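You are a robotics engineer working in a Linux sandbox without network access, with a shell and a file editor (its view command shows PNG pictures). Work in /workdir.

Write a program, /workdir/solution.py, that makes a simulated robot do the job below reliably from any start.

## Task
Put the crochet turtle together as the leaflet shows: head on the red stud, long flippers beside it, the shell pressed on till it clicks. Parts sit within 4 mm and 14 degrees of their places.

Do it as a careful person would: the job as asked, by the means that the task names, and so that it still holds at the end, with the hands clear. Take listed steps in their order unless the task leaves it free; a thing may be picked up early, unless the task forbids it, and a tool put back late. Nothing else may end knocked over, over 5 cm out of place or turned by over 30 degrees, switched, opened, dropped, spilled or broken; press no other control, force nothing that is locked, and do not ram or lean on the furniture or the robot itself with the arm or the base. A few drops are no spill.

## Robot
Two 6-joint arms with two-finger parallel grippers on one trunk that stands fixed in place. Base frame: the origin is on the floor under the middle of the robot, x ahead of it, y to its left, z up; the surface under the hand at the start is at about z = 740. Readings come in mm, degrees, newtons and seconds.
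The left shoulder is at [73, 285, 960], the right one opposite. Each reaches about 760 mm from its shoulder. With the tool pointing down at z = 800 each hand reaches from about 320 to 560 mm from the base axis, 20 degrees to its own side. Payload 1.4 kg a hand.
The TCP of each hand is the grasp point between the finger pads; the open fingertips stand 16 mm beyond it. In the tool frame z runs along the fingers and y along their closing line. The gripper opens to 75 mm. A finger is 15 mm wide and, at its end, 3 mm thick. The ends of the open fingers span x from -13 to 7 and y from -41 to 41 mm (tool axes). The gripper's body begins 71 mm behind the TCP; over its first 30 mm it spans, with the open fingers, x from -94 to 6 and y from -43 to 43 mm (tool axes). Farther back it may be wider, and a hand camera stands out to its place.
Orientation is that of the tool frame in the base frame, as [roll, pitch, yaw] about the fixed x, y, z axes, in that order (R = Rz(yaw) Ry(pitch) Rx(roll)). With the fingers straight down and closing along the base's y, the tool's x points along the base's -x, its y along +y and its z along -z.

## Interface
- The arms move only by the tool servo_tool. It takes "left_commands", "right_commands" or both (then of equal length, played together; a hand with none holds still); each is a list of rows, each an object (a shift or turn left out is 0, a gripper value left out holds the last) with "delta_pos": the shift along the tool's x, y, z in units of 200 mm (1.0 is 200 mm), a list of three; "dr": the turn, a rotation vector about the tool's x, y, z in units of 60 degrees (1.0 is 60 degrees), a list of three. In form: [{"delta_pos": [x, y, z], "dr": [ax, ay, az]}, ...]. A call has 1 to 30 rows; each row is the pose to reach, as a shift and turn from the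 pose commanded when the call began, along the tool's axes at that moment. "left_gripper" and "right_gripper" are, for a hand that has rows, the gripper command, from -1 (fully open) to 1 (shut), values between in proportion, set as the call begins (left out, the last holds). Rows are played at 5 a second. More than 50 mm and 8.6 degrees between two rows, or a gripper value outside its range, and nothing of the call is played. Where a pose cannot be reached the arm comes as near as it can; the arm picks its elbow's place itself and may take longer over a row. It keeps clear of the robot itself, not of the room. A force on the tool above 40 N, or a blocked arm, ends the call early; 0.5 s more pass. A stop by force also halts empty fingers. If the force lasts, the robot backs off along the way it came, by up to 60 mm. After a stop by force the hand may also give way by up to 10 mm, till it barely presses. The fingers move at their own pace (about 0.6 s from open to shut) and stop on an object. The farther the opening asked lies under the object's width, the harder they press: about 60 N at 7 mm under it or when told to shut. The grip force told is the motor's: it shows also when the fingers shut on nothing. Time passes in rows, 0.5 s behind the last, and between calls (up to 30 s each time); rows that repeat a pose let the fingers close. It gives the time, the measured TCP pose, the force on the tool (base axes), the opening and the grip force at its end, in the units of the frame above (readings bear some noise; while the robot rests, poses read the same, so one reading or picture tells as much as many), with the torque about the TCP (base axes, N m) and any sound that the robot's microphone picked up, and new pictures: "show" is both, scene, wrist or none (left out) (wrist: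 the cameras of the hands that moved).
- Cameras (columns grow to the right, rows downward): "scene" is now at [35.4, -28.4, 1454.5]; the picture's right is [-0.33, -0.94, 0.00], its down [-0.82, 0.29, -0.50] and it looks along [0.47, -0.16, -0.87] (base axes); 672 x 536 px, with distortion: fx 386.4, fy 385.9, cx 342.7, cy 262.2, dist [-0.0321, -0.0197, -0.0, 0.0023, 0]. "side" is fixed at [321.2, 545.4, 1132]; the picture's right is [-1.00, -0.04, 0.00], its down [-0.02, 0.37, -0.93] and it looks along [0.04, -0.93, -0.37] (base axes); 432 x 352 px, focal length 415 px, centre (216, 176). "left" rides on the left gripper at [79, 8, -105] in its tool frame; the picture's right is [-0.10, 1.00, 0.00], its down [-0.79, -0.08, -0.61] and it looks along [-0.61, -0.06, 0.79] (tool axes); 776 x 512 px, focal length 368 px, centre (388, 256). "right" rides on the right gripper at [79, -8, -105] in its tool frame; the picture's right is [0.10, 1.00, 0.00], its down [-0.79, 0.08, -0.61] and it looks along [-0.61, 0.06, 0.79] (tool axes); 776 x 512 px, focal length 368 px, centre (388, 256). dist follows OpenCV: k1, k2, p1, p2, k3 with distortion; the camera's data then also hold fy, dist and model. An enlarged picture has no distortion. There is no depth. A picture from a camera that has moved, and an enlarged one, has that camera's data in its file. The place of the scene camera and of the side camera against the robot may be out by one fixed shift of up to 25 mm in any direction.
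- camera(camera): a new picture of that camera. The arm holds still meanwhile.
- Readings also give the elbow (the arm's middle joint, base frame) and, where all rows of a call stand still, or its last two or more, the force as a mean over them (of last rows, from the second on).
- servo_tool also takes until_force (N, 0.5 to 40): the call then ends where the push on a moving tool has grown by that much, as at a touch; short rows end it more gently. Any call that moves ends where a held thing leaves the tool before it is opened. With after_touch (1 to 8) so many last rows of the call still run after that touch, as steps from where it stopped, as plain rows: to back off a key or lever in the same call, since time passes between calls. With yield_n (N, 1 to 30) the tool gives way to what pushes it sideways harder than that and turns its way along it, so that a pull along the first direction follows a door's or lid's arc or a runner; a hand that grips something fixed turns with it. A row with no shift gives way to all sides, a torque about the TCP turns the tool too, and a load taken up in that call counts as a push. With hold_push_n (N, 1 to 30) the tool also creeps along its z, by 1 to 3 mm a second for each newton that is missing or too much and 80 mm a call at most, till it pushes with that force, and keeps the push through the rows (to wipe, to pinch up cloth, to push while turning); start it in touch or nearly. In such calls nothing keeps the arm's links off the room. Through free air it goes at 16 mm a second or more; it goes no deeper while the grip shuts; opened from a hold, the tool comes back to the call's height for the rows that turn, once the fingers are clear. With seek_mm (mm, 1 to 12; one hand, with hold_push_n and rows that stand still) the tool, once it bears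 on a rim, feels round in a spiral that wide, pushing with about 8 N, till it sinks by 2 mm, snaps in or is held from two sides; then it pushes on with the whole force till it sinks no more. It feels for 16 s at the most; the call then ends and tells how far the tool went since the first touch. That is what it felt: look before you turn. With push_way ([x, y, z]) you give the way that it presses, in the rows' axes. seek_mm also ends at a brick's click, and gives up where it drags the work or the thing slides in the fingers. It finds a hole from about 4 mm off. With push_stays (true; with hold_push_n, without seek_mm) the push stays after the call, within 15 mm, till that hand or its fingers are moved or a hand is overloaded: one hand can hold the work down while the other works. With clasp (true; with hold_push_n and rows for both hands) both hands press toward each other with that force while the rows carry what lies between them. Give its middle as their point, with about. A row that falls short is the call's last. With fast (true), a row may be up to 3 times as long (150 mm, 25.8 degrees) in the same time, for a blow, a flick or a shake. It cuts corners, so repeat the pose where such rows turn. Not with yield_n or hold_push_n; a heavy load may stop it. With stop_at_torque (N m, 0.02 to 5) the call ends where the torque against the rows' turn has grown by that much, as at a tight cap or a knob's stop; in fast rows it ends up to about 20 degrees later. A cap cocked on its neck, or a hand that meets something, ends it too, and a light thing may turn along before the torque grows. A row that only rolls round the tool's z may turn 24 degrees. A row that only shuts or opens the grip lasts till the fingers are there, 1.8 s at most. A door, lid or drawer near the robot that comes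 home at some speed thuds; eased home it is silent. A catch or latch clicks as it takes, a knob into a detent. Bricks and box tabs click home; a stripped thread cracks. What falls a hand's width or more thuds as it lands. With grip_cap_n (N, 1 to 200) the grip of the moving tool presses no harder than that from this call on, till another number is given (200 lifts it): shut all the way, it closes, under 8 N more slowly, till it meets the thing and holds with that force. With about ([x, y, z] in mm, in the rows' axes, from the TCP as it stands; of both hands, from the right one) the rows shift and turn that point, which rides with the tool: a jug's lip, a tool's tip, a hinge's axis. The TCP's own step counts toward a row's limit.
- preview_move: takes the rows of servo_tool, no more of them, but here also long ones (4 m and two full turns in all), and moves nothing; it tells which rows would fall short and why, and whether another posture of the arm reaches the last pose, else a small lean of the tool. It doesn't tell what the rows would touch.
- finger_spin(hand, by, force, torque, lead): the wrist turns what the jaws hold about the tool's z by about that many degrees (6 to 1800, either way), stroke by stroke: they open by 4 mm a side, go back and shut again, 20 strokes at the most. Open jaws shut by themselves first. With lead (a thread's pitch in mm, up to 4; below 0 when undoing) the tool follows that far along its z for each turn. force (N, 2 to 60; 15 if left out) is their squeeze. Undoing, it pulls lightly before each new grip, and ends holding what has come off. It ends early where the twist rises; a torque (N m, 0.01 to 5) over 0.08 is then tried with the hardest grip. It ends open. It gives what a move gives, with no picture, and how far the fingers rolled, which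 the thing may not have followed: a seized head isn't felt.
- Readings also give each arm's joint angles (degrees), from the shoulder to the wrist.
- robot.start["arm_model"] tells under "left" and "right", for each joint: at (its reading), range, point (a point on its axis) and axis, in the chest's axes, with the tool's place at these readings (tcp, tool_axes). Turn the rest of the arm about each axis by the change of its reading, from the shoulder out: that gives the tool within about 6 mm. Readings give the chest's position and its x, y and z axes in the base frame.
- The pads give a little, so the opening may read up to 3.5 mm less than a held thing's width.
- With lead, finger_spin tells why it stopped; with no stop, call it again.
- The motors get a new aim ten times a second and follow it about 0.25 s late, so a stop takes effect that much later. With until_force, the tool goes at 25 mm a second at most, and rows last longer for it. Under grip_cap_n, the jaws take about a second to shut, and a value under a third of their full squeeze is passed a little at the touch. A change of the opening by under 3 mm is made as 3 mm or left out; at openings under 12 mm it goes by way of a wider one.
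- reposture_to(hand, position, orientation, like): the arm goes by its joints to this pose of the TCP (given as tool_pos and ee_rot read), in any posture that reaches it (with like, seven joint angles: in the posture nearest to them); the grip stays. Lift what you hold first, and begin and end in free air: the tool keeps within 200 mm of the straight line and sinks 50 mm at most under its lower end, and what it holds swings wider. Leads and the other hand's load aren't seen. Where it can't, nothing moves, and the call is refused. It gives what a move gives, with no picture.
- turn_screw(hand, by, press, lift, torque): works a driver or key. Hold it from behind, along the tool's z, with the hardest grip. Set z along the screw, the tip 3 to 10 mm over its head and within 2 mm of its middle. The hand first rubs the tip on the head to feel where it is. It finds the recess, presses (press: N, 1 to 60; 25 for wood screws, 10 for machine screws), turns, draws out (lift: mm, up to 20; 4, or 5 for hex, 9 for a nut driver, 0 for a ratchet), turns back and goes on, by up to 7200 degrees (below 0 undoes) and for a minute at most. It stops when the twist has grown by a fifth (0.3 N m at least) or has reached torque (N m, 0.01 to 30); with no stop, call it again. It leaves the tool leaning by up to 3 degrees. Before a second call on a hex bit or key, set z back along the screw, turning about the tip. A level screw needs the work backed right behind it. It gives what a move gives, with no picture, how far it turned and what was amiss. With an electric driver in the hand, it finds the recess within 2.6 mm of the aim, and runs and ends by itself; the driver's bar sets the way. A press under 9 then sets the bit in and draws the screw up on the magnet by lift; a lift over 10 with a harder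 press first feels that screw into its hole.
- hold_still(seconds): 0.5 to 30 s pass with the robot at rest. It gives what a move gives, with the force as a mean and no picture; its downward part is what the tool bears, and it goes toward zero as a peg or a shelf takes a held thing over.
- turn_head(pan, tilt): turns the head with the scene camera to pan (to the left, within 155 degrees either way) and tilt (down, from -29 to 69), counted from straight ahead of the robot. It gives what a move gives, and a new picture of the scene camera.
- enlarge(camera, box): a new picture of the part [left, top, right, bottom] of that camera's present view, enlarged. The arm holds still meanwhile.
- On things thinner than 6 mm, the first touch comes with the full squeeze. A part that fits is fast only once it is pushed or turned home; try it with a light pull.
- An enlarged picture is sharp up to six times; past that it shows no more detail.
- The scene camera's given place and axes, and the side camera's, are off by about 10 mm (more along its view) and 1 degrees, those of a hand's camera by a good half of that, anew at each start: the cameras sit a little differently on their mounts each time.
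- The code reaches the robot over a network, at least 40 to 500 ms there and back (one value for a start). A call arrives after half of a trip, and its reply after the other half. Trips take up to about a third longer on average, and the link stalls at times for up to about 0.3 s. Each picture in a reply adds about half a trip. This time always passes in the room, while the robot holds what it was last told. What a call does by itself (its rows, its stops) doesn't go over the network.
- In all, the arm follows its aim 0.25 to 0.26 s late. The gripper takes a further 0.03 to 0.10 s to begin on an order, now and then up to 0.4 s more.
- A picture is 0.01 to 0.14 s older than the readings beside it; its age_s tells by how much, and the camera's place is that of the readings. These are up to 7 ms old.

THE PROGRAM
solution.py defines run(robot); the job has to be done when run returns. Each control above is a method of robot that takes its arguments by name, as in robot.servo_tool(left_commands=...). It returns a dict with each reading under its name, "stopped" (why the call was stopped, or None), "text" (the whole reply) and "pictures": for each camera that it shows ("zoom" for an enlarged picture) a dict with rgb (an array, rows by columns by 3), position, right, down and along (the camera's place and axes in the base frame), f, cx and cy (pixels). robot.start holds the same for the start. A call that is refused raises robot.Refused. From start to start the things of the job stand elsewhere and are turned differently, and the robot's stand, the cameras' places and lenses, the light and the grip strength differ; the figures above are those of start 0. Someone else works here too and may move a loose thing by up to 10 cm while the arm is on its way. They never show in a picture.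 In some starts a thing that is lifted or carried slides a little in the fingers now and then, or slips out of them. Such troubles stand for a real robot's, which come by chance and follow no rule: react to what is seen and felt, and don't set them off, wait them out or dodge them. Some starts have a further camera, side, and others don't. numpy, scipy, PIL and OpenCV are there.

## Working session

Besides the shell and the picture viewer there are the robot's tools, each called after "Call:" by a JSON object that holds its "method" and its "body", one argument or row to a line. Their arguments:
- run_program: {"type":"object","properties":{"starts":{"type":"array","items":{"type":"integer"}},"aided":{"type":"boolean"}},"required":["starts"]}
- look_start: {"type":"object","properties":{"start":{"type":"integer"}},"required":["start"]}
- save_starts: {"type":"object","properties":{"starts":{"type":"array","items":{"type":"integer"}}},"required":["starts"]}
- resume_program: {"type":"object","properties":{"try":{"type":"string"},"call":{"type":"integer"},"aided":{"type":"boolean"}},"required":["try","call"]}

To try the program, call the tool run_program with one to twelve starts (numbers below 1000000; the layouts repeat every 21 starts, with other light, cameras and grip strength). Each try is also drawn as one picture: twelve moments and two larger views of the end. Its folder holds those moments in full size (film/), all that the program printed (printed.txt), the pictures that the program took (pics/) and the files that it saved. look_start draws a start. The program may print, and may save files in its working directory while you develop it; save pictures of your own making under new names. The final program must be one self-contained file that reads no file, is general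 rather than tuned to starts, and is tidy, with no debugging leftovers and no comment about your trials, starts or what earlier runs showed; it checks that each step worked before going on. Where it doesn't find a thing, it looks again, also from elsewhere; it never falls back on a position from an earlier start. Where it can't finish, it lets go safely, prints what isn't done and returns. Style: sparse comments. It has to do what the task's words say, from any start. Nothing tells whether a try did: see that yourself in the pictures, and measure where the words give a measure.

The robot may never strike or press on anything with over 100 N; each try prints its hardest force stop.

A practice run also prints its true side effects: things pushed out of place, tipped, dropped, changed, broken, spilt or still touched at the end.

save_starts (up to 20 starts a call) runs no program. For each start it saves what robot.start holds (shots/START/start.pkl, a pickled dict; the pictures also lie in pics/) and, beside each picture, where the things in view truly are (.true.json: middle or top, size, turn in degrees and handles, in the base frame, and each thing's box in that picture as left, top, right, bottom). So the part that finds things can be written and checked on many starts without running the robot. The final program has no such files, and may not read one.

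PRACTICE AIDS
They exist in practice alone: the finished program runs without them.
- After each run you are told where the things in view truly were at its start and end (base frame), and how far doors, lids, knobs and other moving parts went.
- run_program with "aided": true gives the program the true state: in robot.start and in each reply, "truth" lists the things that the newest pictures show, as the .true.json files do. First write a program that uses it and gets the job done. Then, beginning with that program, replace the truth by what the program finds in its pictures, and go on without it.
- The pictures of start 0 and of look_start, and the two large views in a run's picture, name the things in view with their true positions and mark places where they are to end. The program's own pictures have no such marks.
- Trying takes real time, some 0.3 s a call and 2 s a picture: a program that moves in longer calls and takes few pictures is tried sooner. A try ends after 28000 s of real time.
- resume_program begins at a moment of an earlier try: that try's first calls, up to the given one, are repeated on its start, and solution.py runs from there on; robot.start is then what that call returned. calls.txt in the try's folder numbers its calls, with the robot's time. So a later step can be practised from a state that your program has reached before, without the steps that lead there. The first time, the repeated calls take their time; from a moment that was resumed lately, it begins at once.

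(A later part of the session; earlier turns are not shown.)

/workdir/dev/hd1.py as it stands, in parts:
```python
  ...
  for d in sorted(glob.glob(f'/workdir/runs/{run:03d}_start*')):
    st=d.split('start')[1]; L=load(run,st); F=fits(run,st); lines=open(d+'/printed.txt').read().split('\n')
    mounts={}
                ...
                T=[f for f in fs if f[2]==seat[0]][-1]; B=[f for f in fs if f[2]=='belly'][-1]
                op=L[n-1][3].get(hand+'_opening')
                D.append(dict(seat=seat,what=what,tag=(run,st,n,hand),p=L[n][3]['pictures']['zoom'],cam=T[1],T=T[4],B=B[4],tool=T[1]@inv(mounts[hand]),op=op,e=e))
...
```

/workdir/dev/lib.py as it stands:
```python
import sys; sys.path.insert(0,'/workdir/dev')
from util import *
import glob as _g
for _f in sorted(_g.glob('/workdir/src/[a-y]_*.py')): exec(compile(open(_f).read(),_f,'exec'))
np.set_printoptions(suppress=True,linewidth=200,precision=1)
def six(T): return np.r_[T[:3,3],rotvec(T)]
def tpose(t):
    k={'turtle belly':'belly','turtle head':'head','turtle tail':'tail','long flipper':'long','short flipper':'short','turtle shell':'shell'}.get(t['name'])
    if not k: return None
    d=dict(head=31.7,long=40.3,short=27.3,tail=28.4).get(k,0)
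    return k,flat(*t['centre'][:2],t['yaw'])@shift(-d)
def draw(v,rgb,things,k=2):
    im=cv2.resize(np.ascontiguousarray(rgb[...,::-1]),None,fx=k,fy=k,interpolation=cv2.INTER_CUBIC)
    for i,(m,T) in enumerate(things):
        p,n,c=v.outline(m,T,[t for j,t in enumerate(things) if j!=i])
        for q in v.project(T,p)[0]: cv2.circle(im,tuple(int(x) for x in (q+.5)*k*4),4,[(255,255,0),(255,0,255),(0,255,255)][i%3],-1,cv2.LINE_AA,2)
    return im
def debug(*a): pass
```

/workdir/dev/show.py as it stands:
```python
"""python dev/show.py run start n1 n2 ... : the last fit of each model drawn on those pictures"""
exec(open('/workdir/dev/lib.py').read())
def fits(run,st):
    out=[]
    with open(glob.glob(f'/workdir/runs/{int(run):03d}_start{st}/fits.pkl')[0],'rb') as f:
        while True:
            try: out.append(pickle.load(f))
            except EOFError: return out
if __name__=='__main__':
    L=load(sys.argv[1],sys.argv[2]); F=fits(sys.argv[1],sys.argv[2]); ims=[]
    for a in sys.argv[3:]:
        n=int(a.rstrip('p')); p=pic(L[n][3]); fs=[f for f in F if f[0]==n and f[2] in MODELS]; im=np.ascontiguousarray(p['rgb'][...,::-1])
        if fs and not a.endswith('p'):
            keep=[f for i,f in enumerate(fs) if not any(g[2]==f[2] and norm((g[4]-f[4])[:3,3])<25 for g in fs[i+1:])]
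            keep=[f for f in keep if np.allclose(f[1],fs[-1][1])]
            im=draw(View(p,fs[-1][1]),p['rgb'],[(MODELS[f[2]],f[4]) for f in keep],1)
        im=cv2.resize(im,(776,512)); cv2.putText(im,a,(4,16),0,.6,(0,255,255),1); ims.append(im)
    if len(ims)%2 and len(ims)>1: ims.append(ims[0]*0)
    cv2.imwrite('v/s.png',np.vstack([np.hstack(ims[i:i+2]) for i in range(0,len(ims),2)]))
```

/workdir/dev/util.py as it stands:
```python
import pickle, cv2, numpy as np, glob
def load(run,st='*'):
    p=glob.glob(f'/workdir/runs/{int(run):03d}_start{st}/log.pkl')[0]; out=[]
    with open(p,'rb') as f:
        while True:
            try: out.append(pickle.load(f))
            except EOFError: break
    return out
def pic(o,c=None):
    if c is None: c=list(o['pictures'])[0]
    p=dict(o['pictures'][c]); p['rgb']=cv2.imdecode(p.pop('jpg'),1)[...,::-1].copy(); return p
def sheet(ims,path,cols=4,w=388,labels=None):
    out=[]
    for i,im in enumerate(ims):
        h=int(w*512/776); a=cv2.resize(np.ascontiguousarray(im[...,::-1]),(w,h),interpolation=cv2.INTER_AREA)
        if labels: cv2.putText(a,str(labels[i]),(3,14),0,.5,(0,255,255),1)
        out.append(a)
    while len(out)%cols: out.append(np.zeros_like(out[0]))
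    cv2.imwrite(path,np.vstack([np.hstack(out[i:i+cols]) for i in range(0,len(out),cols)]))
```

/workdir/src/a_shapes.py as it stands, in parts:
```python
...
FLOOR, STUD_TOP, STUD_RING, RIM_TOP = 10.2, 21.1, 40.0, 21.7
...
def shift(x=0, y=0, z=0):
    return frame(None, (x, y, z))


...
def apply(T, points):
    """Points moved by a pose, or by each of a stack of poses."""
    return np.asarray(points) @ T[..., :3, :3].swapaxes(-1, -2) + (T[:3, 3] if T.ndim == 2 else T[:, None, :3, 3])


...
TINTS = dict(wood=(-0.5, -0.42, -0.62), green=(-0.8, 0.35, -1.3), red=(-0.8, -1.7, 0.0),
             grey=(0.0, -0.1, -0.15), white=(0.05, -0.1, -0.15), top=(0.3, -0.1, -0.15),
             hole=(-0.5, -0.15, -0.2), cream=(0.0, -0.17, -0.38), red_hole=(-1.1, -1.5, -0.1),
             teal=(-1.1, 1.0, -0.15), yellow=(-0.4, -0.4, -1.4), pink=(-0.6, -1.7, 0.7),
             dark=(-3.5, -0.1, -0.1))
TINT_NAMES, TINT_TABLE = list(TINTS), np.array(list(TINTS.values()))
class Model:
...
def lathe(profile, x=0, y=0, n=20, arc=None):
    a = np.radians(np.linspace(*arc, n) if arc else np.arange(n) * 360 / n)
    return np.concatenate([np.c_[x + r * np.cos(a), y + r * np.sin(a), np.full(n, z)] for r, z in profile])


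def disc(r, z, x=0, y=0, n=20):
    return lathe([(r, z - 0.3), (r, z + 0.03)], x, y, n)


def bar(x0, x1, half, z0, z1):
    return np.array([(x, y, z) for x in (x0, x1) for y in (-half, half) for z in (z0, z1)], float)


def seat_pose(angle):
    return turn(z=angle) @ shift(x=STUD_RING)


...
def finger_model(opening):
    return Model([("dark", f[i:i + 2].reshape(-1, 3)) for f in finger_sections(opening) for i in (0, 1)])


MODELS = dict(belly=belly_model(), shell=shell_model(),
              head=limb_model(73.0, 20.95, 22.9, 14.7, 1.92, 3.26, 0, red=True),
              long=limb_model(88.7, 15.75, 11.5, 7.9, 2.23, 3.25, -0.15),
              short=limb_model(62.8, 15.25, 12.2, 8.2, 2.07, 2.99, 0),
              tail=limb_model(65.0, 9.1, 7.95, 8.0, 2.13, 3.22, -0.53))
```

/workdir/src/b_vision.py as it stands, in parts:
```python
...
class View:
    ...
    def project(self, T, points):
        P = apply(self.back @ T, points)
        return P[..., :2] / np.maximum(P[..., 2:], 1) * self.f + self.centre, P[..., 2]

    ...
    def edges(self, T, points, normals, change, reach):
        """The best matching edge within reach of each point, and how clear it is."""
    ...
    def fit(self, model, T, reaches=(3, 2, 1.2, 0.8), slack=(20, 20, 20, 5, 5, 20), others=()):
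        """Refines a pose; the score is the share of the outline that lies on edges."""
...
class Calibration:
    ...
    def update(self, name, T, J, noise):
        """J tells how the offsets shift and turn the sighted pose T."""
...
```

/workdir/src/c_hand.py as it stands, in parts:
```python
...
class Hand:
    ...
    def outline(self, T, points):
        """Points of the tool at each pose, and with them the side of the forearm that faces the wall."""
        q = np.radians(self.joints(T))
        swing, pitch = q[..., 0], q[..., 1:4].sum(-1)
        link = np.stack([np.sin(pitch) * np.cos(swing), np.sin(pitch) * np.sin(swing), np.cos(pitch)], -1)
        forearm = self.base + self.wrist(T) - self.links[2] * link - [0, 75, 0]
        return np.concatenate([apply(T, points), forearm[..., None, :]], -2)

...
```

```bash
cd /workdir; cat > dev/hd2.py <<'E'
exec(open('/workdir/dev/lib.py').read())
np.set_printoptions(precision=2)
D=pickle.load(open('dev/inhand.pkl','rb'))
def prep(kind):
    out=[]
    for d in D:
        if d['seat'][0]==kind:
            p=dict(d['p']); p['rgb']=cv2.imdecode(p['jpg'],1)[...,::-1].copy()
            v=View(p,d['cam']); fg=(finger_model(d['op']),d['tool'])
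            B,sb=v.fit(MODELS['belly'],d['B'],(1.5,.9),(20,20,20,2,2,20),[(MODELS[kind],d['T']),fg]); out.append((d,v,fg,B))
    return out
def ev(V,m,show=False):
    R={}
    for d,v,fg,B in V:
        T=d['T']
        for _ in range(2): T,s=v.fit(m,T,(2.5,1.5,.8),(4,4,4,5,5,5),[(MODELS['belly'],B),fg])
        r=np.r_[six(inv(B@seat_pose(d['seat'][1])@shift(z=14))@T@shift(z=14))[:5],s]
        if show: print(d['tag'],d['what'],d['e'][:3],r)
        R.setdefault(d['what'],[]).append(r)
    return '\n'.join('   %5s %s %s'%(k,np.mean(R[k],0),np.std(R[k],0)[:5]) for k in sorted(R))
def head(end=73.0,half=20.95,high=22.9,middle=14.7,power=1.92,blunt=3.26,outer=9.5,inner=5.9,top=16.7,tab=6.0,start=23.2,low=10.9):
    u = -np.cos(np.linspace(0.06, np.pi - 0.06, 21))[:, None]
    a = np.radians(np.arange(0, 360, 18))
    girth = (1 - abs(u) ** power) ** (1 / blunt) * (1 - 0.03 * u * u)
    x = start + (u + 1) / 2 * (end - start) + 0 * a
    body = np.stack([x, half * girth * np.cos(a), np.maximum(middle + high * girth * np.sin(a), 0)], -1)
    return Model([("green", body.reshape(-1, 3)), ('red', lathe([(outer, low), (outer, top)], n=28)),
              ('red', bar(inner + 1, 31.8, tab, low, top)), ("red_hole", disc(inner, top + 0.05))])
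if __name__=='__main__':
    V=prep('head')
    print(ev(V,head(),True))
    for kw in [dict(inner=5.45),dict(inner=5.45,outer=9.4),dict(inner=5.45,top=17.1),dict(inner=5.45,half=21.3),dict(inner=5.45,end=74),dict(inner=5.45,tab=6.4)]:
        print(kw); print(ev(V,head(**kw)),flush=True)
    for k in('long','short','tail'): print(k); print(ev(prep(k),MODELS[k]))
E
export OMP_NUM_THREADS=1 OPENBLAS_NUM_THREADS=1; time python dev/hd2.py
```

```text
(15, '20', 112, 'right') stall [ 0.6  1.3 14.2] [ 1.07  1.36 13.41  1.01  0.52  0.63]
(15, '20', 131, 'right') in [-1.7  0.4  5.6] [-1.    0.2   4.3  -0.64 -0.41  0.58]
(15, '43', 60, 'right') in [ 0.4 -0.4  7.4] [ 0.29 -0.48  7.12 -0.49  0.39  0.58]
(15, '44', 87, 'right') in [-0.4  0.   6.3] [-0.2   0.03  6.12  0.47 -1.96  0.6 ]
(15, '46', 62, 'right') in [-1.4  0.5  7.7] [-2.2   0.14  6.4   4.28  0.89  0.39]
(15, '47', 90, 'right') stall [ 0.1  0.2 15.7] [ 0.75  0.36 13.5  -3.46  1.03  0.55]
(15, '47', 120, 'right') stall [ 1.1  1.4 14.3] [ 1.05  1.42 14.23  5.39 -2.12  0.59]
(15, '47', 139, 'right') in [-1.1 -0.6  6.2] [-0.7  -0.49  5.26  3.42 -3.81  0.56]
(15, '48', 81, 'right') in [-0.9 -0.8  6.6] [ 0.33 -0.5   4.87 -1.03 -0.51  0.62]
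(16, '41', 102, 'right') in [-1.   0.1  6.4] [-1.18  0.2   6.24 -4.59  0.25  0.55]
(16, '42', 120, 'left') in [-0.1 -0.6  7.1] [-0.78 -0.44 10.13  1.17  3.84  0.48]
(16, '45', 85, 'right') in [-1.6  0.   6.9] [-0.78  0.07  5.81 -8.43  1.11  0.4 ]
(16, '49', 95, 'left') in [-1.7  0.4  6.9] [-1.3   0.09  5.97  1.71 -0.08  0.57]
(16, '50', 108, 'right') in [-1.8 -0.1  6.2] [-0.45  0.02  2.76 -0.45 -0.23  0.51]
(16, '51', 115, 'left') in [0.  0.8 6.8] [-0.14  0.85  7.22 -0.09  6.08  0.46]
(17, '22', 76, 'right') stall [ 0.5  1.  13. ] [ 1.24  1.16 11.75  2.51 -1.07  0.64]
(17, '22', 100, 'right') stall [ 0.4  0.8 13. ] [ 1.01  0.94 12.4   0.95 -0.97  0.61]
(17, '22', 125, 'right') stall [ 0.9  0.8 12.7] [ 1.41  1.03 12.    0.35 -1.12  0.57]
(17, '22', 144, 'right') stall [ 0.8  2.1 12.7] [ 1.27  2.2  12.06  0.34 -0.69  0.63]
(17, '22', 166, 'right') in [-0.3 -0.2  8. ] [ 0.31 -0.1   6.54  0.   -1.48  0.53]
(17, '22', 168, 'right') in [-0.3 -0.   5.4] [ 0.14  0.05  4.81  0.25 -1.07  0.51]
(17, '28', 89, 'left') stall [-0.1 -1.  15.6] [-0.07 -1.11 15.27 -2.11  1.31  0.58]
(17, '28', 108, 'left') in [-1.   0.6  6.7] [-0.74  0.49  6.12  0.3   0.81  0.51]
(17, '31', 116, 'left') stall [ 0.2 -0.2 16.2] [ 0.15 -0.16 16.51 -3.83  2.01  0.58]
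(17, '31', 139, 'left') stall [ 0.   0.6 15.1] [-0.07  0.62 14.79  0.98  1.45  0.58]
(17, '31', 167, 'left') stall [-1.5  0.  13.9] [-1.5   0.05 14.01 -1.3   0.05  0.62]
(17, '31', 187, 'left') stall [ 0.5 -0.  14.7] [ 0.53  0.07 14.11 -1.18 -1.99  0.58]
(17, '31', 210, 'left') in [-1.2  0.3  3.8] [-1.15  0.33  3.5  -0.41  0.75  0.53]
(17, '53', 91, 'right') in [-0.   0.3  4.8] [-0.02  0.28  5.01 -0.38 -0.39  0.53]
(17, '55', 86, 'right') in [-0.6 -0.2  5.1] [-0.04  0.05  3.93  3.32  0.39  0.54]
(17, '56', 104, 'right') in [0.2 0.2 7.8] [-0.1   0.16  8.    2.1  -0.51  0.61]
(17, '56', 106, 'right') in [-0.6 -0.1  5.7] [-0.35 -0.1   5.31  3.87 -0.68  0.63]
      in [-0.5   0.04  5.77  0.22  0.17  0.53] [0.64 0.33 1.61 2.82 1.97]
   stall [ 0.57  0.66 13.67 -0.03 -0.13  0.6 ] [0.8  0.84 1.39 2.46 1.33]
{'inner': 5.45}
      in [-0.5   0.06  5.78  0.26  0.17  0.52] [0.67 0.37 1.7  2.61 2.16]
   stall [ 0.31  0.57 14.57  0.27  0.59  0.58] [0.8  0.87 1.63 2.33 1.62]
{'inner': 5.45, 'outer': 9.4}
      in [-0.49  0.03  6.39 -0.03  0.84  0.52] [0.59 0.38 1.66 3.12 2.34]
   stall [ 0.27  0.6  14.76  0.04  0.75  0.59] [0.76 0.87 1.53 1.79 1.53]
{'inner': 5.45, 'top': 17.1}
      in [-0.53  0.04  6.08  0.28  0.46  0.5 ] [0.78 0.37 1.91 2.73 2.52]
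   stall [ 0.41  0.62 14.35  0.33  0.45  0.59] [0.82 0.88 1.53 1.56 1.56]
{'inner': 5.45, 'half': 21.3}
      in [-0.41  0.05  5.79 -0.27  0.42  0.5 ] [0.82 0.39 1.65 2.53 2.16]
   stall [ 0.56  0.57 14.14 -0.2   0.43  0.55] [0.61 0.9  1.15 1.54 1.28]
{'inner': 5.45, 'end': 74}
      in [-0.45  0.03  5.94 -0.02  1.18  0.52] [0.73 0.38 1.64 3.09 2.04]
   stall [ 0.51  0.61 14.26  0.47  1.18  0.59] [0.77 0.93 1.47 2.03 1.38]
{'inner': 5.45, 'tab': 6.4}
      in [-0.29  0.13  5.71  0.65  0.26  0.49] [0.62 0.36 2.03 2.96 2.31]
   stall [ 0.46  0.57 14.17  1.09  0.31  0.57] [0.82 0.94 1.45 2.62 1.52]
long
      in [-0.29 -0.07  5.97  0.5   0.1   0.77] [0.37 0.44 1.6  2.08 0.86]
   stall [-1.04  0.56 10.29  1.44  0.14  0.73] [0.3  0.13 0.92 1.33 0.16]
short
      in [-0.05 -0.01  5.7   0.21 -0.21  0.8 ] [0.37 0.41 1.83 1.06 1.05]
   stall [-0.81  0.75 15.63 -0.26 -1.74  0.81] [0.91 0.65 5.31 0.68 0.65]
tail
      in [-0.3   0.17  5.46  0.36  0.18  0.85] [0.38 0.39 1.42 1.38 0.6 ]
   stall [ 1.51  0.1  11.41  1.67 -1.41  0.88] [0. 0. 0. 0. 0.]
real	0m24.630s
user	0m23.994s
sys	0m0.474s
```

```bash
cd /workdir; cat > dev/hd3.py <<'E'
__name__='x'
exec(open('/workdir/dev/hd2.py').read())
import matplotlib; matplotlib.use('Agg'); import matplotlib.pyplot as plt
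def resid(V,m,path='v/s.png'):
    P=[]
    for d,v,fg,B in V:
        T=d['T']; o=[(MODELS['belly'],B),fg]
        for _ in range(2): T,s=v.fit(m,T,(2.5,1.5,.8),(4,4,4,5,5,5),o)
        p,n,c=v.outline(m,T,o); goal,clear=v.edges(T,p,n,c,1.5); q,dep=v.project(T,p)
        P.append(np.c_[p,((goal-q)*n).sum(1)*dep/v.f,clear])
    P=np.concatenate(P); fig,ax=plt.subplots(2,1,figsize=(14,13))
    k=P[:,4]>.5
    a=ax[0].scatter(P[k,0]+np.random.randn(k.sum())*.3,P[k,1]+np.random.randn(k.sum())*.3,c=P[k,3],s=9,cmap='coolwarm',vmin=-1,vmax=1); plt.colorbar(a); ax[0].set_aspect(1)
    ax[1].scatter(P[:,0]+np.random.randn(len(P))*.3,P[:,1]+np.random.randn(len(P))*.3,c=P[:,4],s=9,vmin=0,vmax=1); ax[1].set_aspect(1)
    plt.savefig(path,dpi=80)
if len(sys.argv)>1: resid(prep('head'),head(**eval(sys.argv[1])))
E
export OMP_NUM_THREADS=1 OPENBLAS_NUM_THREADS=1; python dev/hd3.py 'dict(inner=5.45)' 2>&1 | tail -3
```

```text
    import matplotlib; matplotlib.use('Agg'); import matplotlib.pyplot as plt
    ^^^^^^^^^^^^^^^^^
ModuleNotFoundError: No module named 'matplotlib'
```

View /workdir/v/s.png

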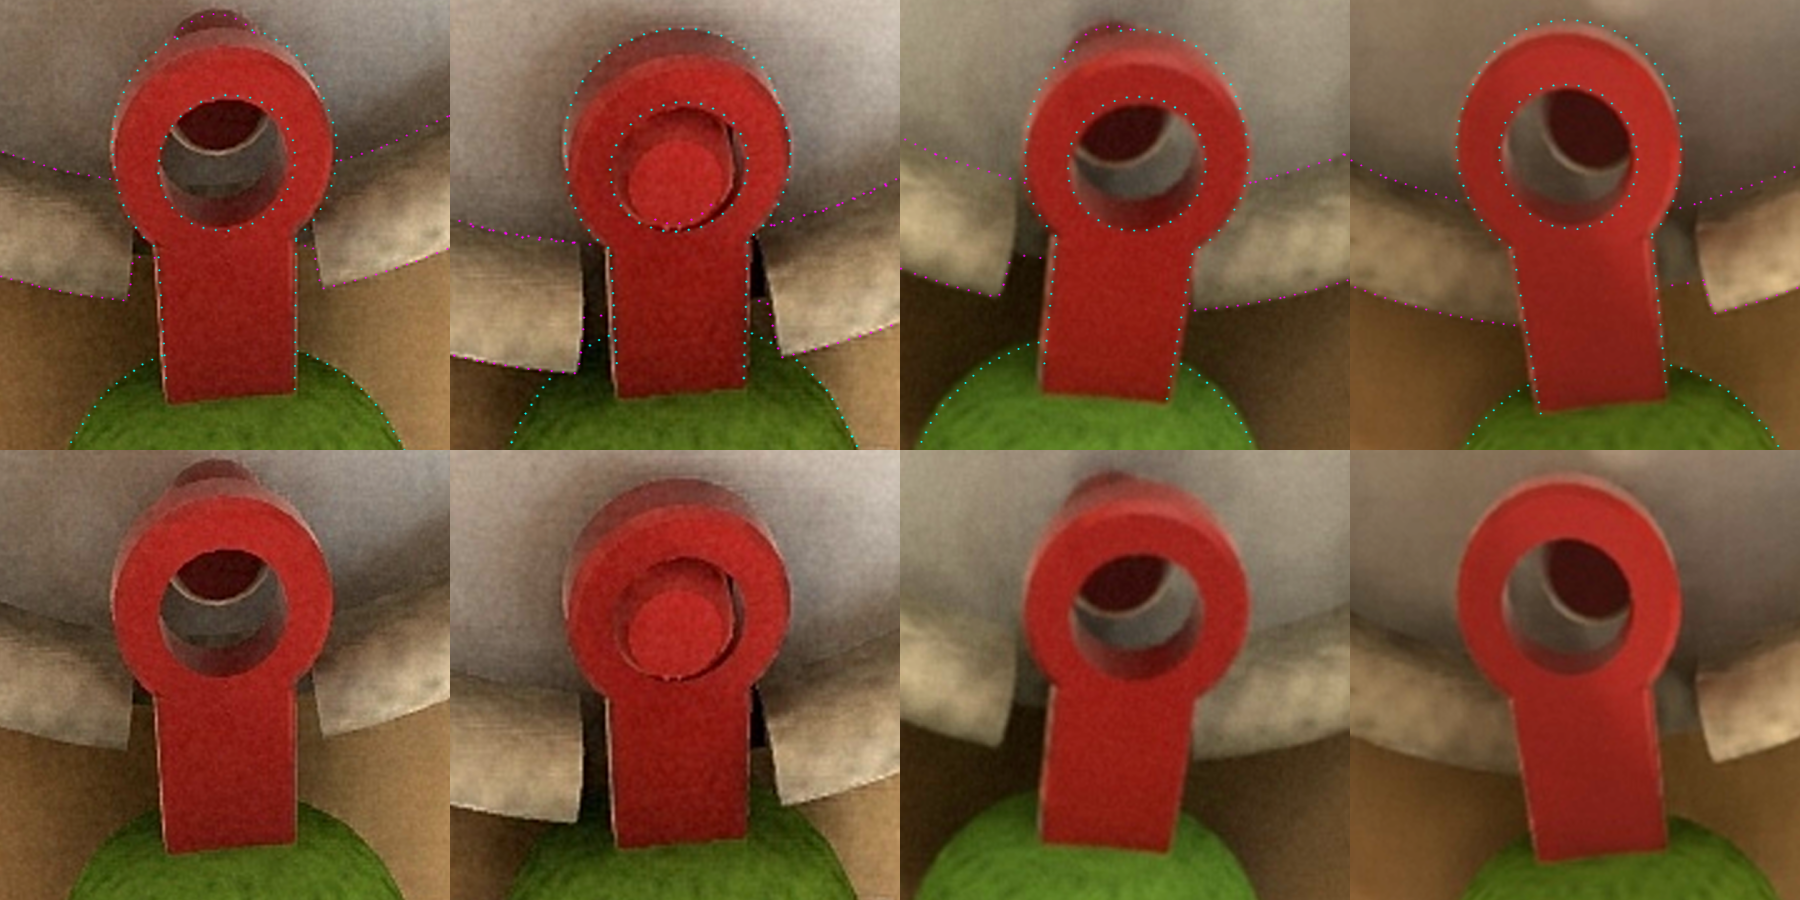

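```bash
cd /workdir; cat > dev/hd3.py <<'E'
__name__='x'
exec(open('/workdir/dev/hd2.py').read())
def resid(V,m,path='v/s.png'):
    P=[]
    for d,v,fg,B in V:
        T=d['T']; o=[(MODELS['belly'],B),fg]
        for _ in range(2): T,s=v.fit(m,T,(2.5,1.5,.8),(4,4,4,5,5,5),o)
        p,n,c=v.outline(m,T,o); goal,clear=v.edges(T,p,n,c,1.5); q,dep=v.project(T,p)
        P.append(np.c_[p,((goal-q)*n).sum(1)*dep/v.f,clear])
    P=np.concatenate(P); im=np.full((1000,1000,3),128,np.uint8)
    for x,y,z,r,c in P:
        u=np.array([x+14,y+24])*10+np.random.randn(2)*3
        if c>.5:
            t=np.clip(r,-1,1); col=(255*(1-max(t,0)),255*(1-abs(t)),255*(1+min(t,0)))
            cv2.circle(im,tuple(int(a) for a in u),2,col,-1)
        cv2.circle(im,(int(u[0]),int(u[1])+500),2,(0,255*c,255*(1-c)),-1)
    cv2.imwrite(path,im)
if len(sys.argv)>1: resid(prep('head'),head(**eval(sys.argv[1])))
E
export OMP_NUM_THREADS=1 OPENBLAS_NUM_THREADS=1; python dev/hd3.py 'dict(inner=5.45)' 2>&1 | tail -3
```

```text
(no output)
```

View /workdir/v/s.png

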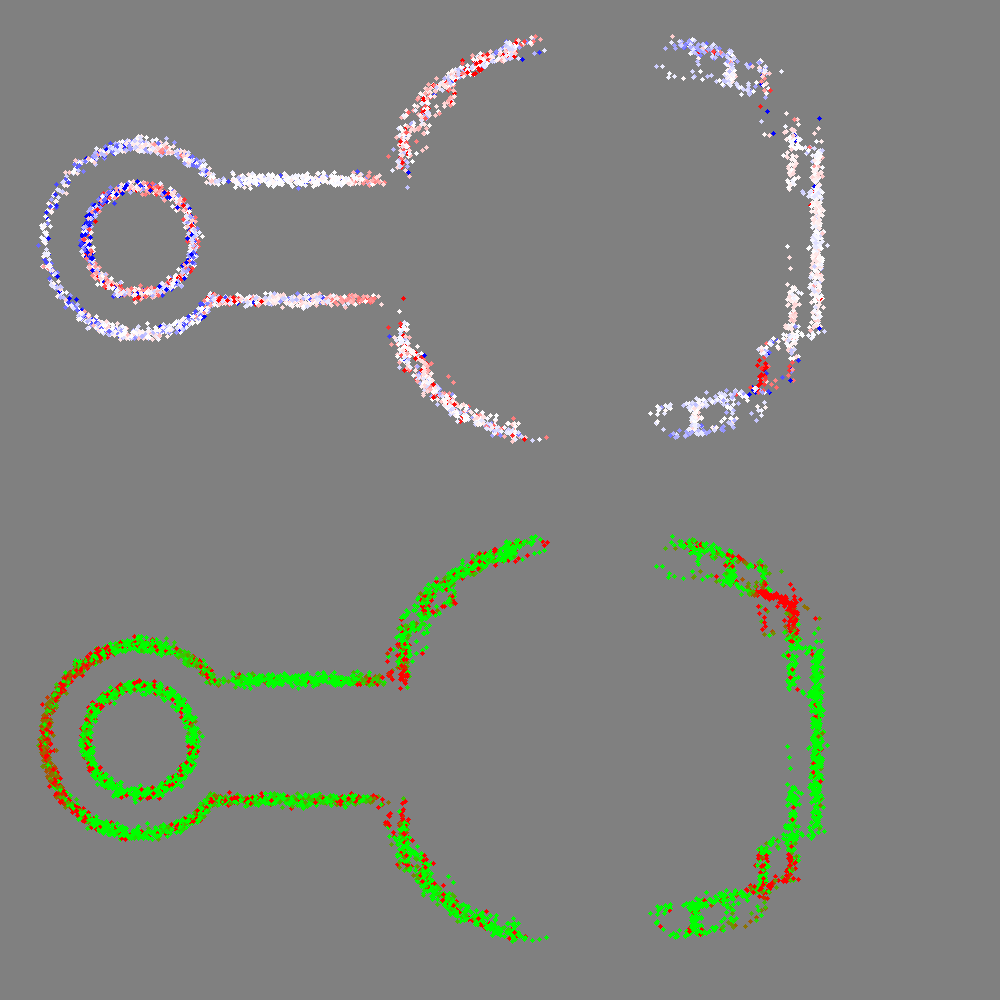

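```bash
cd /workdir; cat > dev/z2.py <<'E'
__name__='x'
exec(open('/workdir/dev/show.py').read())
ims=[]
for d in sorted(glob.glob('/workdir/runs/01[67]_start*')):
    run,st=d[14:17],d.split('start')[1]; L=load(run,st); F=fits(run,st)
    first=min(f[0] for f in F if f[2]=='head' and L[f[0]][2].get('camera')!='scene')
    c=[f for f in F if f[2]=='belly' and f[0]<first and f[5]>.7 and L[f[0]][2].get('camera') in('left','right')]
    best=None
    for f in c:
        s=apply(f[4],(40,0,16.)); ray=f[1][:3,3]-s; ob=np.hypot(*ray[:2])/ray[2]
        p=pic(L[f[0]][3]); v=View(p,f[1]); q,dep=v.project(f[4],np.array([40,0,16.])); r=int(14*v.f/dep)
        if (q>r).all() and (q<v.size-r).all() and (best is None or ob*r>best[0]): best=(ob*r,f,p,v,q,r)
    if not best: continue
    _,f,p,v,q,r=best; k=6
    rgb=np.clip(p['rgb'].astype(float)*1.4,0,255).astype(np.uint8)
    im=cv2.resize(np.ascontiguousarray(rgb[...,::-1]),None,fx=k,fy=k,interpolation=cv2.INTER_CUBIC)
    for u in v.project(f[4],lathe([(4.8,FLOOR),(3.6,STUD_TOP)],40))[0]: cv2.circle(im,tuple(int(x) for x in (u+.5)*k),2,(255,255,0),-1)
    ims.append(cv2.resize(im[int(q[1]-r)*k:int(q[1]+r)*k,int(q[0]-r)*k:int(q[0]+r)*k],(380,380),interpolation=cv2.INTER_AREA))
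ims=ims[:8]
while len(ims)%4: ims.append(ims[0]*0)
cv2.imwrite('v/s.png',np.vstack([np.hstack(ims[i:i+4]) for i in range(0,len(ims),4)]))
E
export OMP_NUM_THREADS=1 OPENBLAS_NUM_THREADS=1; python dev/z2.py
```

```text
(no output)
```

View /workdir/v/s.png

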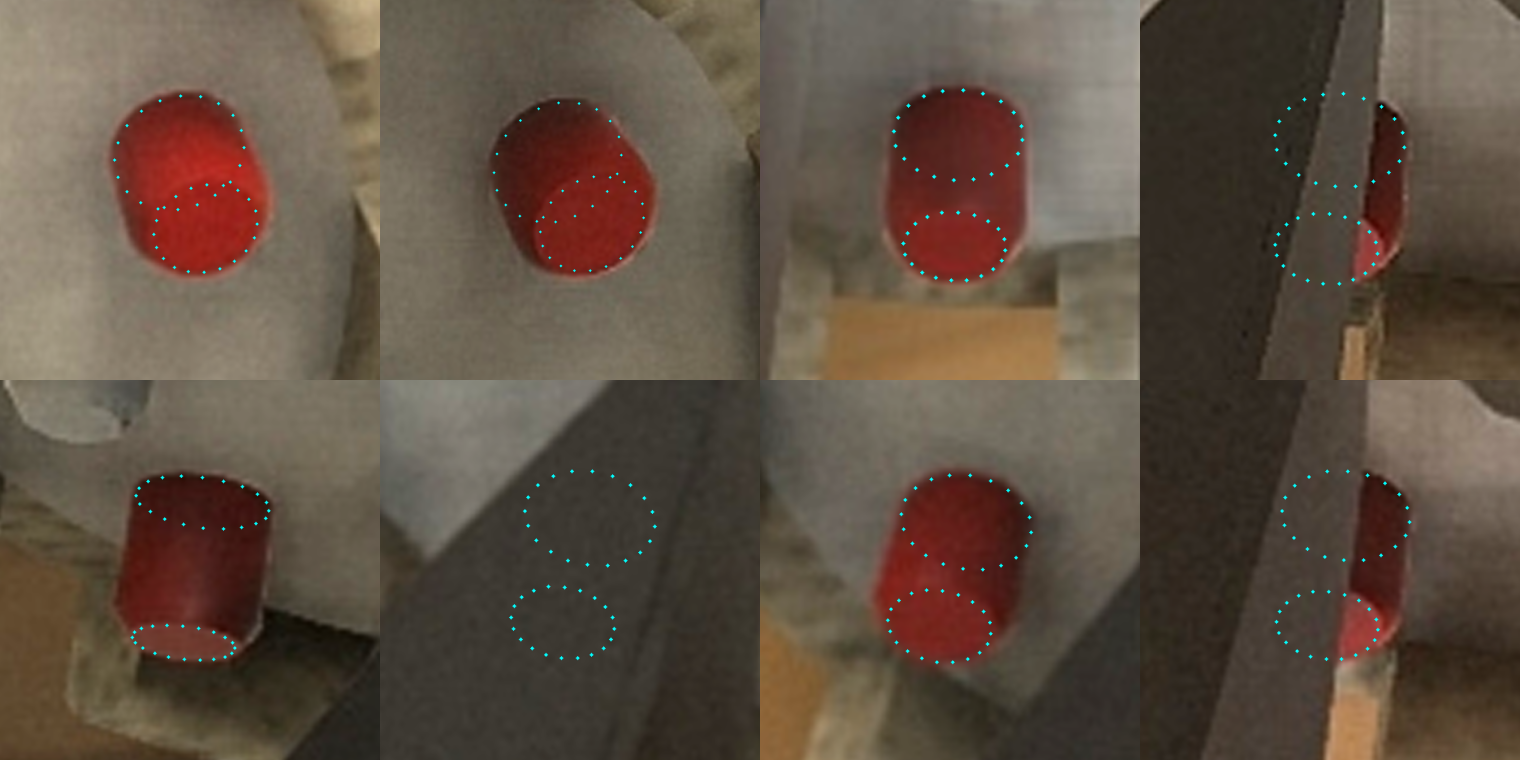

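```bash
cd /workdir; cat > dev/hd4.py <<'E'
__name__='x'
exec(open('/workdir/dev/hd2.py').read())
def tint(**kw):
    global TINT_NAMES,TINT_TABLE
    TINTS.update(kw); TINT_NAMES, TINT_TABLE = list(TINTS), np.array(list(TINTS.values()))
tint(red_top=(-0.6,-1.9,0))
def head(end=73.0,half=20.95,high=22.9,middle=14.7,power=1.92,blunt=3.26,outer=9.5,inner=5.45,top=17.1,tab=6.0,start=23.2,low=10.9,lid=True,hole=True,wall=True):
    u = -np.cos(np.linspace(0.06, np.pi - 0.06, 21))[:, None]
    a = np.radians(np.arange(0, 360, 18))
    girth = (1 - abs(u) ** power) ** (1 / blunt) * (1 - 0.03 * u * u)
    x = start + (u + 1) / 2 * (end - start) + 0 * a
    body = np.stack([x, half * girth * np.cos(a), np.maximum(middle + high * girth * np.sin(a), 0)], -1)
    p=[("green", body.reshape(-1, 3)), ('red', lathe([(outer, low), (outer, top)], n=28)),
              ('red', bar(inner + 1, 31.8, tab, low, top))]
    if hole: p.append(("red_hole", disc(inner, top + 0.05)))
    if lid: p+=[("red_top", disc(outer + 0.01, top, n=28)), ("red_top", bar(inner + 1, 31.81, tab+.01, top - 0.3, top + 0.03))]
    return Model(p)
if len(sys.argv)>1:
    V=prep('head')
    for t,kw in [({},dict(lid=False,hole=False)),({},{}),(dict(red_hole=(-2.3,-1.4,0)),dict(lid=False)),(dict(red_hole=(-2.3,-1.4,0)),{}),(dict(red_hole=(-2.3,-1.4,0),red_top=(-.8,-2.3,0)),{}),
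        (dict(red_hole=(-1.3,-1.7,0),red_top=(-.8,-2.3,0)),{}),(dict(red_hole=(-1.5,-.7,0),red_top=(-.8,-2.3,0)),{}),(dict(red_hole=(-1.5,-.7,0)),dict(lid=False)),(dict(red_hole=(-3.5,-1,0)),dict(lid=False))]:
        tint(**t); print(t,kw); print(ev(V,head(**kw)),flush=True)
E
export OMP_NUM_THREADS=1 OPENBLAS_NUM_THREADS=1; python dev/hd4.py 1
```

```text
{} {'lid': False, 'hole': False}
      in [-0.54  0.02  5.89  0.01  0.25  0.55] [0.83 0.38 1.72 3.19 2.44]
   stall [ 0.52  0.66 13.27  0.4  -0.62  0.59] [0.73 0.87 1.34 2.4  1.37]
{} {}
      in [-0.76 -0.01  5.84  0.41 -0.03  0.5 ] [0.62 0.37 1.85 3.6  2.29]
   stall [ 0.13  0.49 14.02  0.2  -0.14  0.57] [0.54 0.82 1.06 2.72 1.13]
{'red_hole': (-2.3, -1.4, 0)} {'lid': False}
      in [-0.69  0.05  5.87  0.13  0.08  0.51] [0.92 0.39 1.47 3.08 2.33]
   stall [ 0.35  0.61 14.17  0.41  0.19  0.61] [0.76 0.86 1.43 2.07 1.44]
{'red_hole': (-2.3, -1.4, 0)} {}
      in [-0.82  0.01  5.76  0.53 -0.17  0.5 ] [0.59 0.38 1.51 3.71 2.15]
   stall [ 0.07  0.47 14.24  0.22  0.03  0.57] [0.56 0.78 1.22 2.54 1.09]
{'red_hole': (-2.3, -1.4, 0), 'red_top': (-0.8, -2.3, 0)} {}
      in [-0.76 -0.01  5.84  0.43 -0.03  0.47] [0.63 0.36 1.88 3.58 2.38]
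   stall [ 0.15  0.47 14.03  0.21 -0.12  0.53] [0.59 0.82 1.24 2.71 1.14]
{'red_hole': (-1.3, -1.7, 0), 'red_top': (-0.8, -2.3, 0)} {}
      in [-0.72  0.    5.69  0.54 -0.15  0.47] [0.63 0.35 1.77 3.63 2.34]
   stall [ 0.15  0.47 13.95  0.03 -0.19  0.55] [0.53 0.83 1.05 2.66 1.09]
{'red_hole': (-1.5, -0.7, 0), 'red_top': (-0.8, -2.3, 0)} {}
      in [-0.74  0.    5.81  0.54 -0.04  0.46] [0.6  0.36 1.88 3.55 2.38]
   stall [ 0.14  0.48 13.99  0.08 -0.16  0.52] [0.53 0.82 0.98 2.67 1.1 ]
{'red_hole': (-1.5, -0.7, 0)} {'lid': False}
      in [-0.69  0.03  5.91  0.42  0.11  0.48] [0.95 0.37 1.9  2.92 2.59]
   stall [ 0.4   0.62 14.05  0.65  0.11  0.56] [0.8  0.89 1.7  1.79 1.65]
{'red_hole': (-3.5, -1, 0)} {'lid': False}
      in [-0.73  0.04  5.81  0.21 -0.02  0.48] [0.92 0.37 1.53 3.12 2.39]
   stall [ 0.39  0.61 14.14  0.57  0.22  0.59] [0.78 0.88 1.54 1.72 1.39]
```

```bash
cd /workdir; cat > dev/hd5.py <<'E'
import sys; sys.argv=sys.argv[:1]
exec(open('/workdir/dev/hd4.py').read())
exec(open('/workdir/dev/show.py').read().replace("exec(open('/workdir/dev/lib.py').read())",""))
import re
tint(red_top=(-0.6,-1.9,0),red_hole=(-1.3,-1.5,0))
V=prep('head')
# seated heads, seen at the inspections
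W=[]
for d in sorted(glob.glob('/workdir/runs/01[567]_start*')):
    run,st=d[14:17],d.split('start')[1]; L=load(run,st); F=fits(run,st)
    for n in map(int,re.findall(r"\[(\d+)\]  inspect \('head'",open(d+'/printed.txt').read())):
        fs=[f for f in F if f[0]==n]; T=[f for f in fs if f[2]=='head'][-1]; B=[f for f in fs if f[2]=='belly'][-1]
        h=L[n][2]['camera']; f=max([f for f in F if f[2]=='fingers' and L[f[0]][2].get('camera')==h],key=lambda f:f[5]); mount=inv(f[4])@f[1]
        v=View(pic(L[n][3]),T[1]); fg=(finger_model(L[n-1][3][h+'_opening']),T[1]@inv(mount))
        others=[(MODELS[g[2]],g[4]) for g in fs if g[2] not in('belly',)]
        Bf,_=v.fit(MODELS['belly'],B[4],(1.5,.9),(20,20,20,2,2,20),others+[fg])
        W.append((dict(T=T[4],seat=('head',0),what='seat',e=np.zeros(3),tag=(run,st,n)),v,fg,Bf))
V=V+W
def stats(kw):
    m=head(**kw); R={}
    for d,v,fg,B in V:
        T=d['T']
        for r in((2.5,1.5),(1.5,.8)): T,s=v.fit(m,T,r,(4,4,4,5,5,5),[(MODELS['belly'],B),fg])
        R.setdefault(d['what'],[]).append(np.r_[six(inv(B@seat_pose(0)@shift(z=14))@T@shift(z=14))[:5],s])
    R={k:np.array(v) for k,v in R.items()}
    cost=np.mean(np.minimum((R['stall'][:,2]-11.7)**2,16))/4+np.mean(np.minimum(R['in'][:,0]**2,4))+np.mean(np.minimum((R['seat'][:,2]+.5)**2,9))/6+np.mean(R['seat'][:,4])**2/3-25*np.mean(np.concatenate(list(R.values()))[:,5])
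    return cost,R
def rep(R): return '\n'.join('   %5s %s %s'%(k,np.mean(R[k],0),np.std(R[k],0)[:5]) for k in sorted(R))
kw=dict(end=73.9,half=21.2,high=23.2,middle=14.7,power=1.92,blunt=3.26,outer=9.6,inner=5.5,tab=6.1)
steps=dict(end=.6,half=.25,high=.8,middle=1.2,power=.1,blunt=.25,outer=.12,inner=.12,tab=.15)
best,R=stats(kw); print(len(V),best,'\n'+rep(R),flush=True)
import time; t0=time.time()
for rnd in range(3):
    for k in steps:
        if time.time()-t0>500: break
        for sg in(1,-1):
            k2=dict(kw); k2[k]=round(kw[k]+sg*steps[k]*.7**rnd,2); c,r=stats(k2)
            if c<best-.01: best,R,kw=c,r,k2; break
    print(best,kw,'\n'+rep(R),flush=True)
E
export OMP_NUM_THREADS=1 OPENBLAS_NUM_THREADS=1; time python dev/hd5.py
```

```text
73 -9.640980371426481 
      in [-0.34  0.06  4.68  0.36  0.09  0.5 ] [0.63 0.36 1.96 3.62 2.5 ]
    seat [-0.17 -0.15  0.13 -0.65  1.27  0.4 ] [0.85 0.7  1.8  2.62 1.22]
   stall [ 0.77  0.57 12.46  0.06 -0.29  0.59] [0.46 0.91 0.76 2.7  0.99]
-10.786897991399943 {'end': 73.3, 'half': 21.2, 'high': 24.0, 'middle': 13.5, 'power': 1.92, 'blunt': 3.26, 'outer': 9.6, 'inner': 5.62, 'tab': 6.25} 
      in [-0.15  0.09  4.35  0.12 -1.3   0.5 ] [0.56 0.36 1.91 3.08 2.41]
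    seat [-0.09 -0.16  0.36 -0.53  0.13  0.42] [0.65 0.65 1.72 2.53 1.38]
   stall [ 1.1   0.62 11.87 -0.25 -1.83  0.62] [0.48 0.93 0.95 2.6  1.2 ]
-11.031197382098217 {'end': 73.3, 'half': 21.2, 'high': 24.0, 'middle': 13.5, 'power': 1.85, 'blunt': 3.26, 'outer': 9.6, 'inner': 5.7, 'tab': 6.25} 
      in [-0.22  0.13  4.45  0.44 -1.46  0.52] [0.58 0.36 2.12 3.57 2.84]
    seat [-0.14 -0.2   0.4  -0.82  0.01  0.42] [0.63 0.61 1.63 2.69 1.37]
   stall [ 1.06  0.62 12.02 -0.1  -1.87  0.63] [0.48 0.94 0.81 2.94 1.12]
-11.16728639624696 {'end': 73.3, 'half': 21.2, 'high': 24.39, 'middle': 13.5, 'power': 1.8, 'blunt': 3.26, 'outer': 9.66, 'inner': 5.76, 'tab': 6.25} 
      in [-0.09  0.15  4.19  0.51 -1.49  0.54] [0.6  0.36 2.38 3.39 3.02]
    seat [-0.04 -0.2   0.18 -0.84 -0.08  0.41] [0.63 0.6  1.63 2.36 1.53]
   stall [ 1.21  0.65 11.76 -0.16 -1.88  0.63] [0.5  0.96 0.8  2.95 1.05]
real	3m32.886s
user	2m46.454s
sys	0m0.638s
```

```bash
cd /workdir; sed -e 's/^tint(red_top.*/tint(red_hole=(-1.1,-1.5,-.1))/' -e '/^kw=dict(end=73.9/,$d' dev/hd5.py > dev/hd6.py; cat >> dev/hd6.py <<'E'
base=dict(end=73.3,half=21.2,high=24.0,middle=13.5,power=1.85,blunt=3.26,outer=9.6,inner=5.7,tab=6.25,lid=False)
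for kw in [dict(end=73.0,inner=5.9,top=16.7,lid=False),base,dict(base,top=16.7),dict(base,inner=5.9),dict(base,end=73.8),dict(base,end=73.8,half=21.35),dict(base,hole=False),dict(base,hole=False,end=73.8),dict(base,low=12.5),dict(base,low=12.5,end=73.8)]:
    c,R=stats(kw); print(round(c,2),kw,'\n'+rep(R),flush=True)
E
export OMP_NUM_THREADS=1 OPENBLAS_NUM_THREADS=1; time python dev/hd6.py
```

```text
-10.46 {'end': 73.0, 'inner': 5.9, 'top': 16.7, 'lid': False} 
      in [-0.52  0.05  5.85  0.37  0.25  0.53] [0.57 0.35 1.53 2.6  2.07]
    seat [ 0.01 -0.05  0.01  0.37  0.16  0.48] [0.67 0.64 1.59 1.9  1.23]
   stall [ 0.56  0.66 13.62  0.26 -0.19  0.59] [0.76 0.85 1.24 2.51 1.2 ]
-10.94 {'end': 73.3, 'half': 21.2, 'high': 24.0, 'middle': 13.5, 'power': 1.85, 'blunt': 3.26, 'outer': 9.6, 'inner': 5.7, 'tab': 6.25, 'lid': False} 
      in [-0.16  0.12  5.17  0.95 -0.59  0.52] [0.72 0.39 2.02 3.03 2.69]
    seat [ 0.15  0.05 -0.22 -0.88 -0.19  0.44] [0.83 0.58 1.7  2.48 1.25]
   stall [ 1.15  0.73 12.49  1.3  -1.3   0.61] [0.57 0.95 0.87 3.2  1.29]
-10.94 {'end': 73.3, 'half': 21.2, 'high': 24.0, 'middle': 13.5, 'power': 1.85, 'blunt': 3.26, 'outer': 9.6, 'inner': 5.7, 'tab': 6.25, 'lid': False, 'top': 16.7} 
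      in [-0.15  0.1   5.34  0.95 -0.38  0.52] [0.67 0.38 1.85 3.04 2.49]
    seat [ 0.06 -0.02 -0.07 -0.79 -0.22  0.45] [0.75 0.61 1.64 2.45 1.25]
   stall [ 1.21  0.75 12.79  1.55 -0.91  0.6 ] [0.6  0.94 0.91 2.79 1.36]
-10.73 {'end': 73.3, 'half': 21.2, 'high': 24.0, 'middle': 13.5, 'power': 1.85, 'blunt': 3.26, 'outer': 9.6, 'inner': 5.9, 'tab': 6.25, 'lid': False} 
      in [-0.07  0.16  5.01  1.   -0.68  0.53] [0.74 0.35 1.94 2.98 2.45]
    seat [ 0.13  0.   -0.36 -0.86 -0.36  0.46] [0.8  0.52 1.65 2.47 1.28]
   stall [ 1.35  0.8  12.32  1.12 -1.32  0.59] [0.71 0.96 1.61 3.19 1.78]
-10.89 {'end': 73.8, 'half': 21.2, 'high': 24.0, 'middle': 13.5, 'power': 1.85, 'blunt': 3.26, 'outer': 9.6, 'inner': 5.7, 'tab': 6.25, 'lid': False} 
      in [-0.1   0.1   5.26  1.   -0.02  0.52] [0.72 0.39 1.98 3.11 2.63]
    seat [ 0.07 -0.02 -0.18 -0.78  0.27  0.44] [0.85 0.62 1.67 2.46 1.22]
   stall [ 1.16  0.71 12.55  1.38 -0.83  0.6 ] [0.5  0.95 0.73 3.01 1.24]
-11.03 {'end': 73.8, 'half': 21.35, 'high': 24.0, 'middle': 13.5, 'power': 1.85, 'blunt': 3.26, 'outer': 9.6, 'inner': 5.7, 'tab': 6.25, 'lid': False} 
      in [ 0.03  0.13  4.66  0.7  -0.49  0.51] [0.68 0.41 1.79 3.11 2.48]
    seat [ 0.13  0.07 -0.3  -0.62  0.28  0.43] [0.82 0.57 1.52 2.54 1.19]
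   stall [ 1.27  0.72 12.33  1.65 -0.92  0.6 ] [0.5  0.98 0.69 3.06 1.2 ]
-10.99 {'end': 73.3, 'half': 21.2, 'high': 24.0, 'middle': 13.5, 'power': 1.85, 'blunt': 3.26, 'outer': 9.6, 'inner': 5.7, 'tab': 6.25, 'lid': False, 'hole': False} 
      in [-0.07  0.14  5.38  0.97 -0.27  0.55] [0.8  0.34 2.04 2.86 2.77]
    seat [-0.03  0.08 -0.23 -0.63 -0.62  0.45] [0.96 0.64 1.64 2.58 1.02]
   stall [ 1.26  0.78 12.09  1.07 -1.65  0.6 ] [0.56 0.96 1.28 3.21 1.49]
-11.18 {'end': 73.8, 'half': 21.2, 'high': 24.0, 'middle': 13.5, 'power': 1.85, 'blunt': 3.26, 'outer': 9.6, 'inner': 5.7, 'tab': 6.25, 'lid': False, 'hole': False} 
      in [-0.1   0.12  5.7   0.71  0.44  0.56] [0.81 0.36 2.01 2.92 2.68]
    seat [-0.04  0.08 -0.38 -0.78 -0.33  0.45] [1.   0.61 1.64 2.3  1.11]
   stall [ 1.15  0.72 12.3   1.17 -1.1   0.59] [0.55 0.95 1.1  3.14 1.39]
-11.18 {'end': 73.3, 'half': 21.2, 'high': 24.0, 'middle': 13.5, 'power': 1.85, 'blunt': 3.26, 'outer': 9.6, 'inner': 5.7, 'tab': 6.25, 'lid': False, 'low': 12.5} 
      in [-0.27  0.06  5.04  0.86 -0.79  0.54] [0.6  0.35 1.49 3.24 2.11]
    seat [-0.18 -0.19  0.29 -0.23 -0.13  0.46] [0.86 0.79 2.01 2.13 1.54]
   stall [ 1.29  0.74 12.47  1.33 -1.2   0.6 ] [0.59 0.98 0.97 2.75 1.47]
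-11.1 {'end': 73.8, 'half': 21.2, 'high': 24.0, 'middle': 13.5, 'power': 1.85, 'blunt': 3.26, 'outer': 9.6, 'inner': 5.7, 'tab': 6.25, 'lid': False, 'low': 12.5} 
      in [-0.23  0.06  4.85  0.92 -0.54  0.54] [0.63 0.36 1.42 3.09 2.1 ]
    seat [-0.22 -0.17  0.19 -0.15  0.22  0.45] [0.85 0.76 1.95 2.2  1.51]
   stall [ 1.25  0.72 12.5   0.88 -0.81  0.62] [0.59 0.97 0.8  2.71 1.34]
real	0m55.028s
user	0m35.486s
sys	0m0.558s
```

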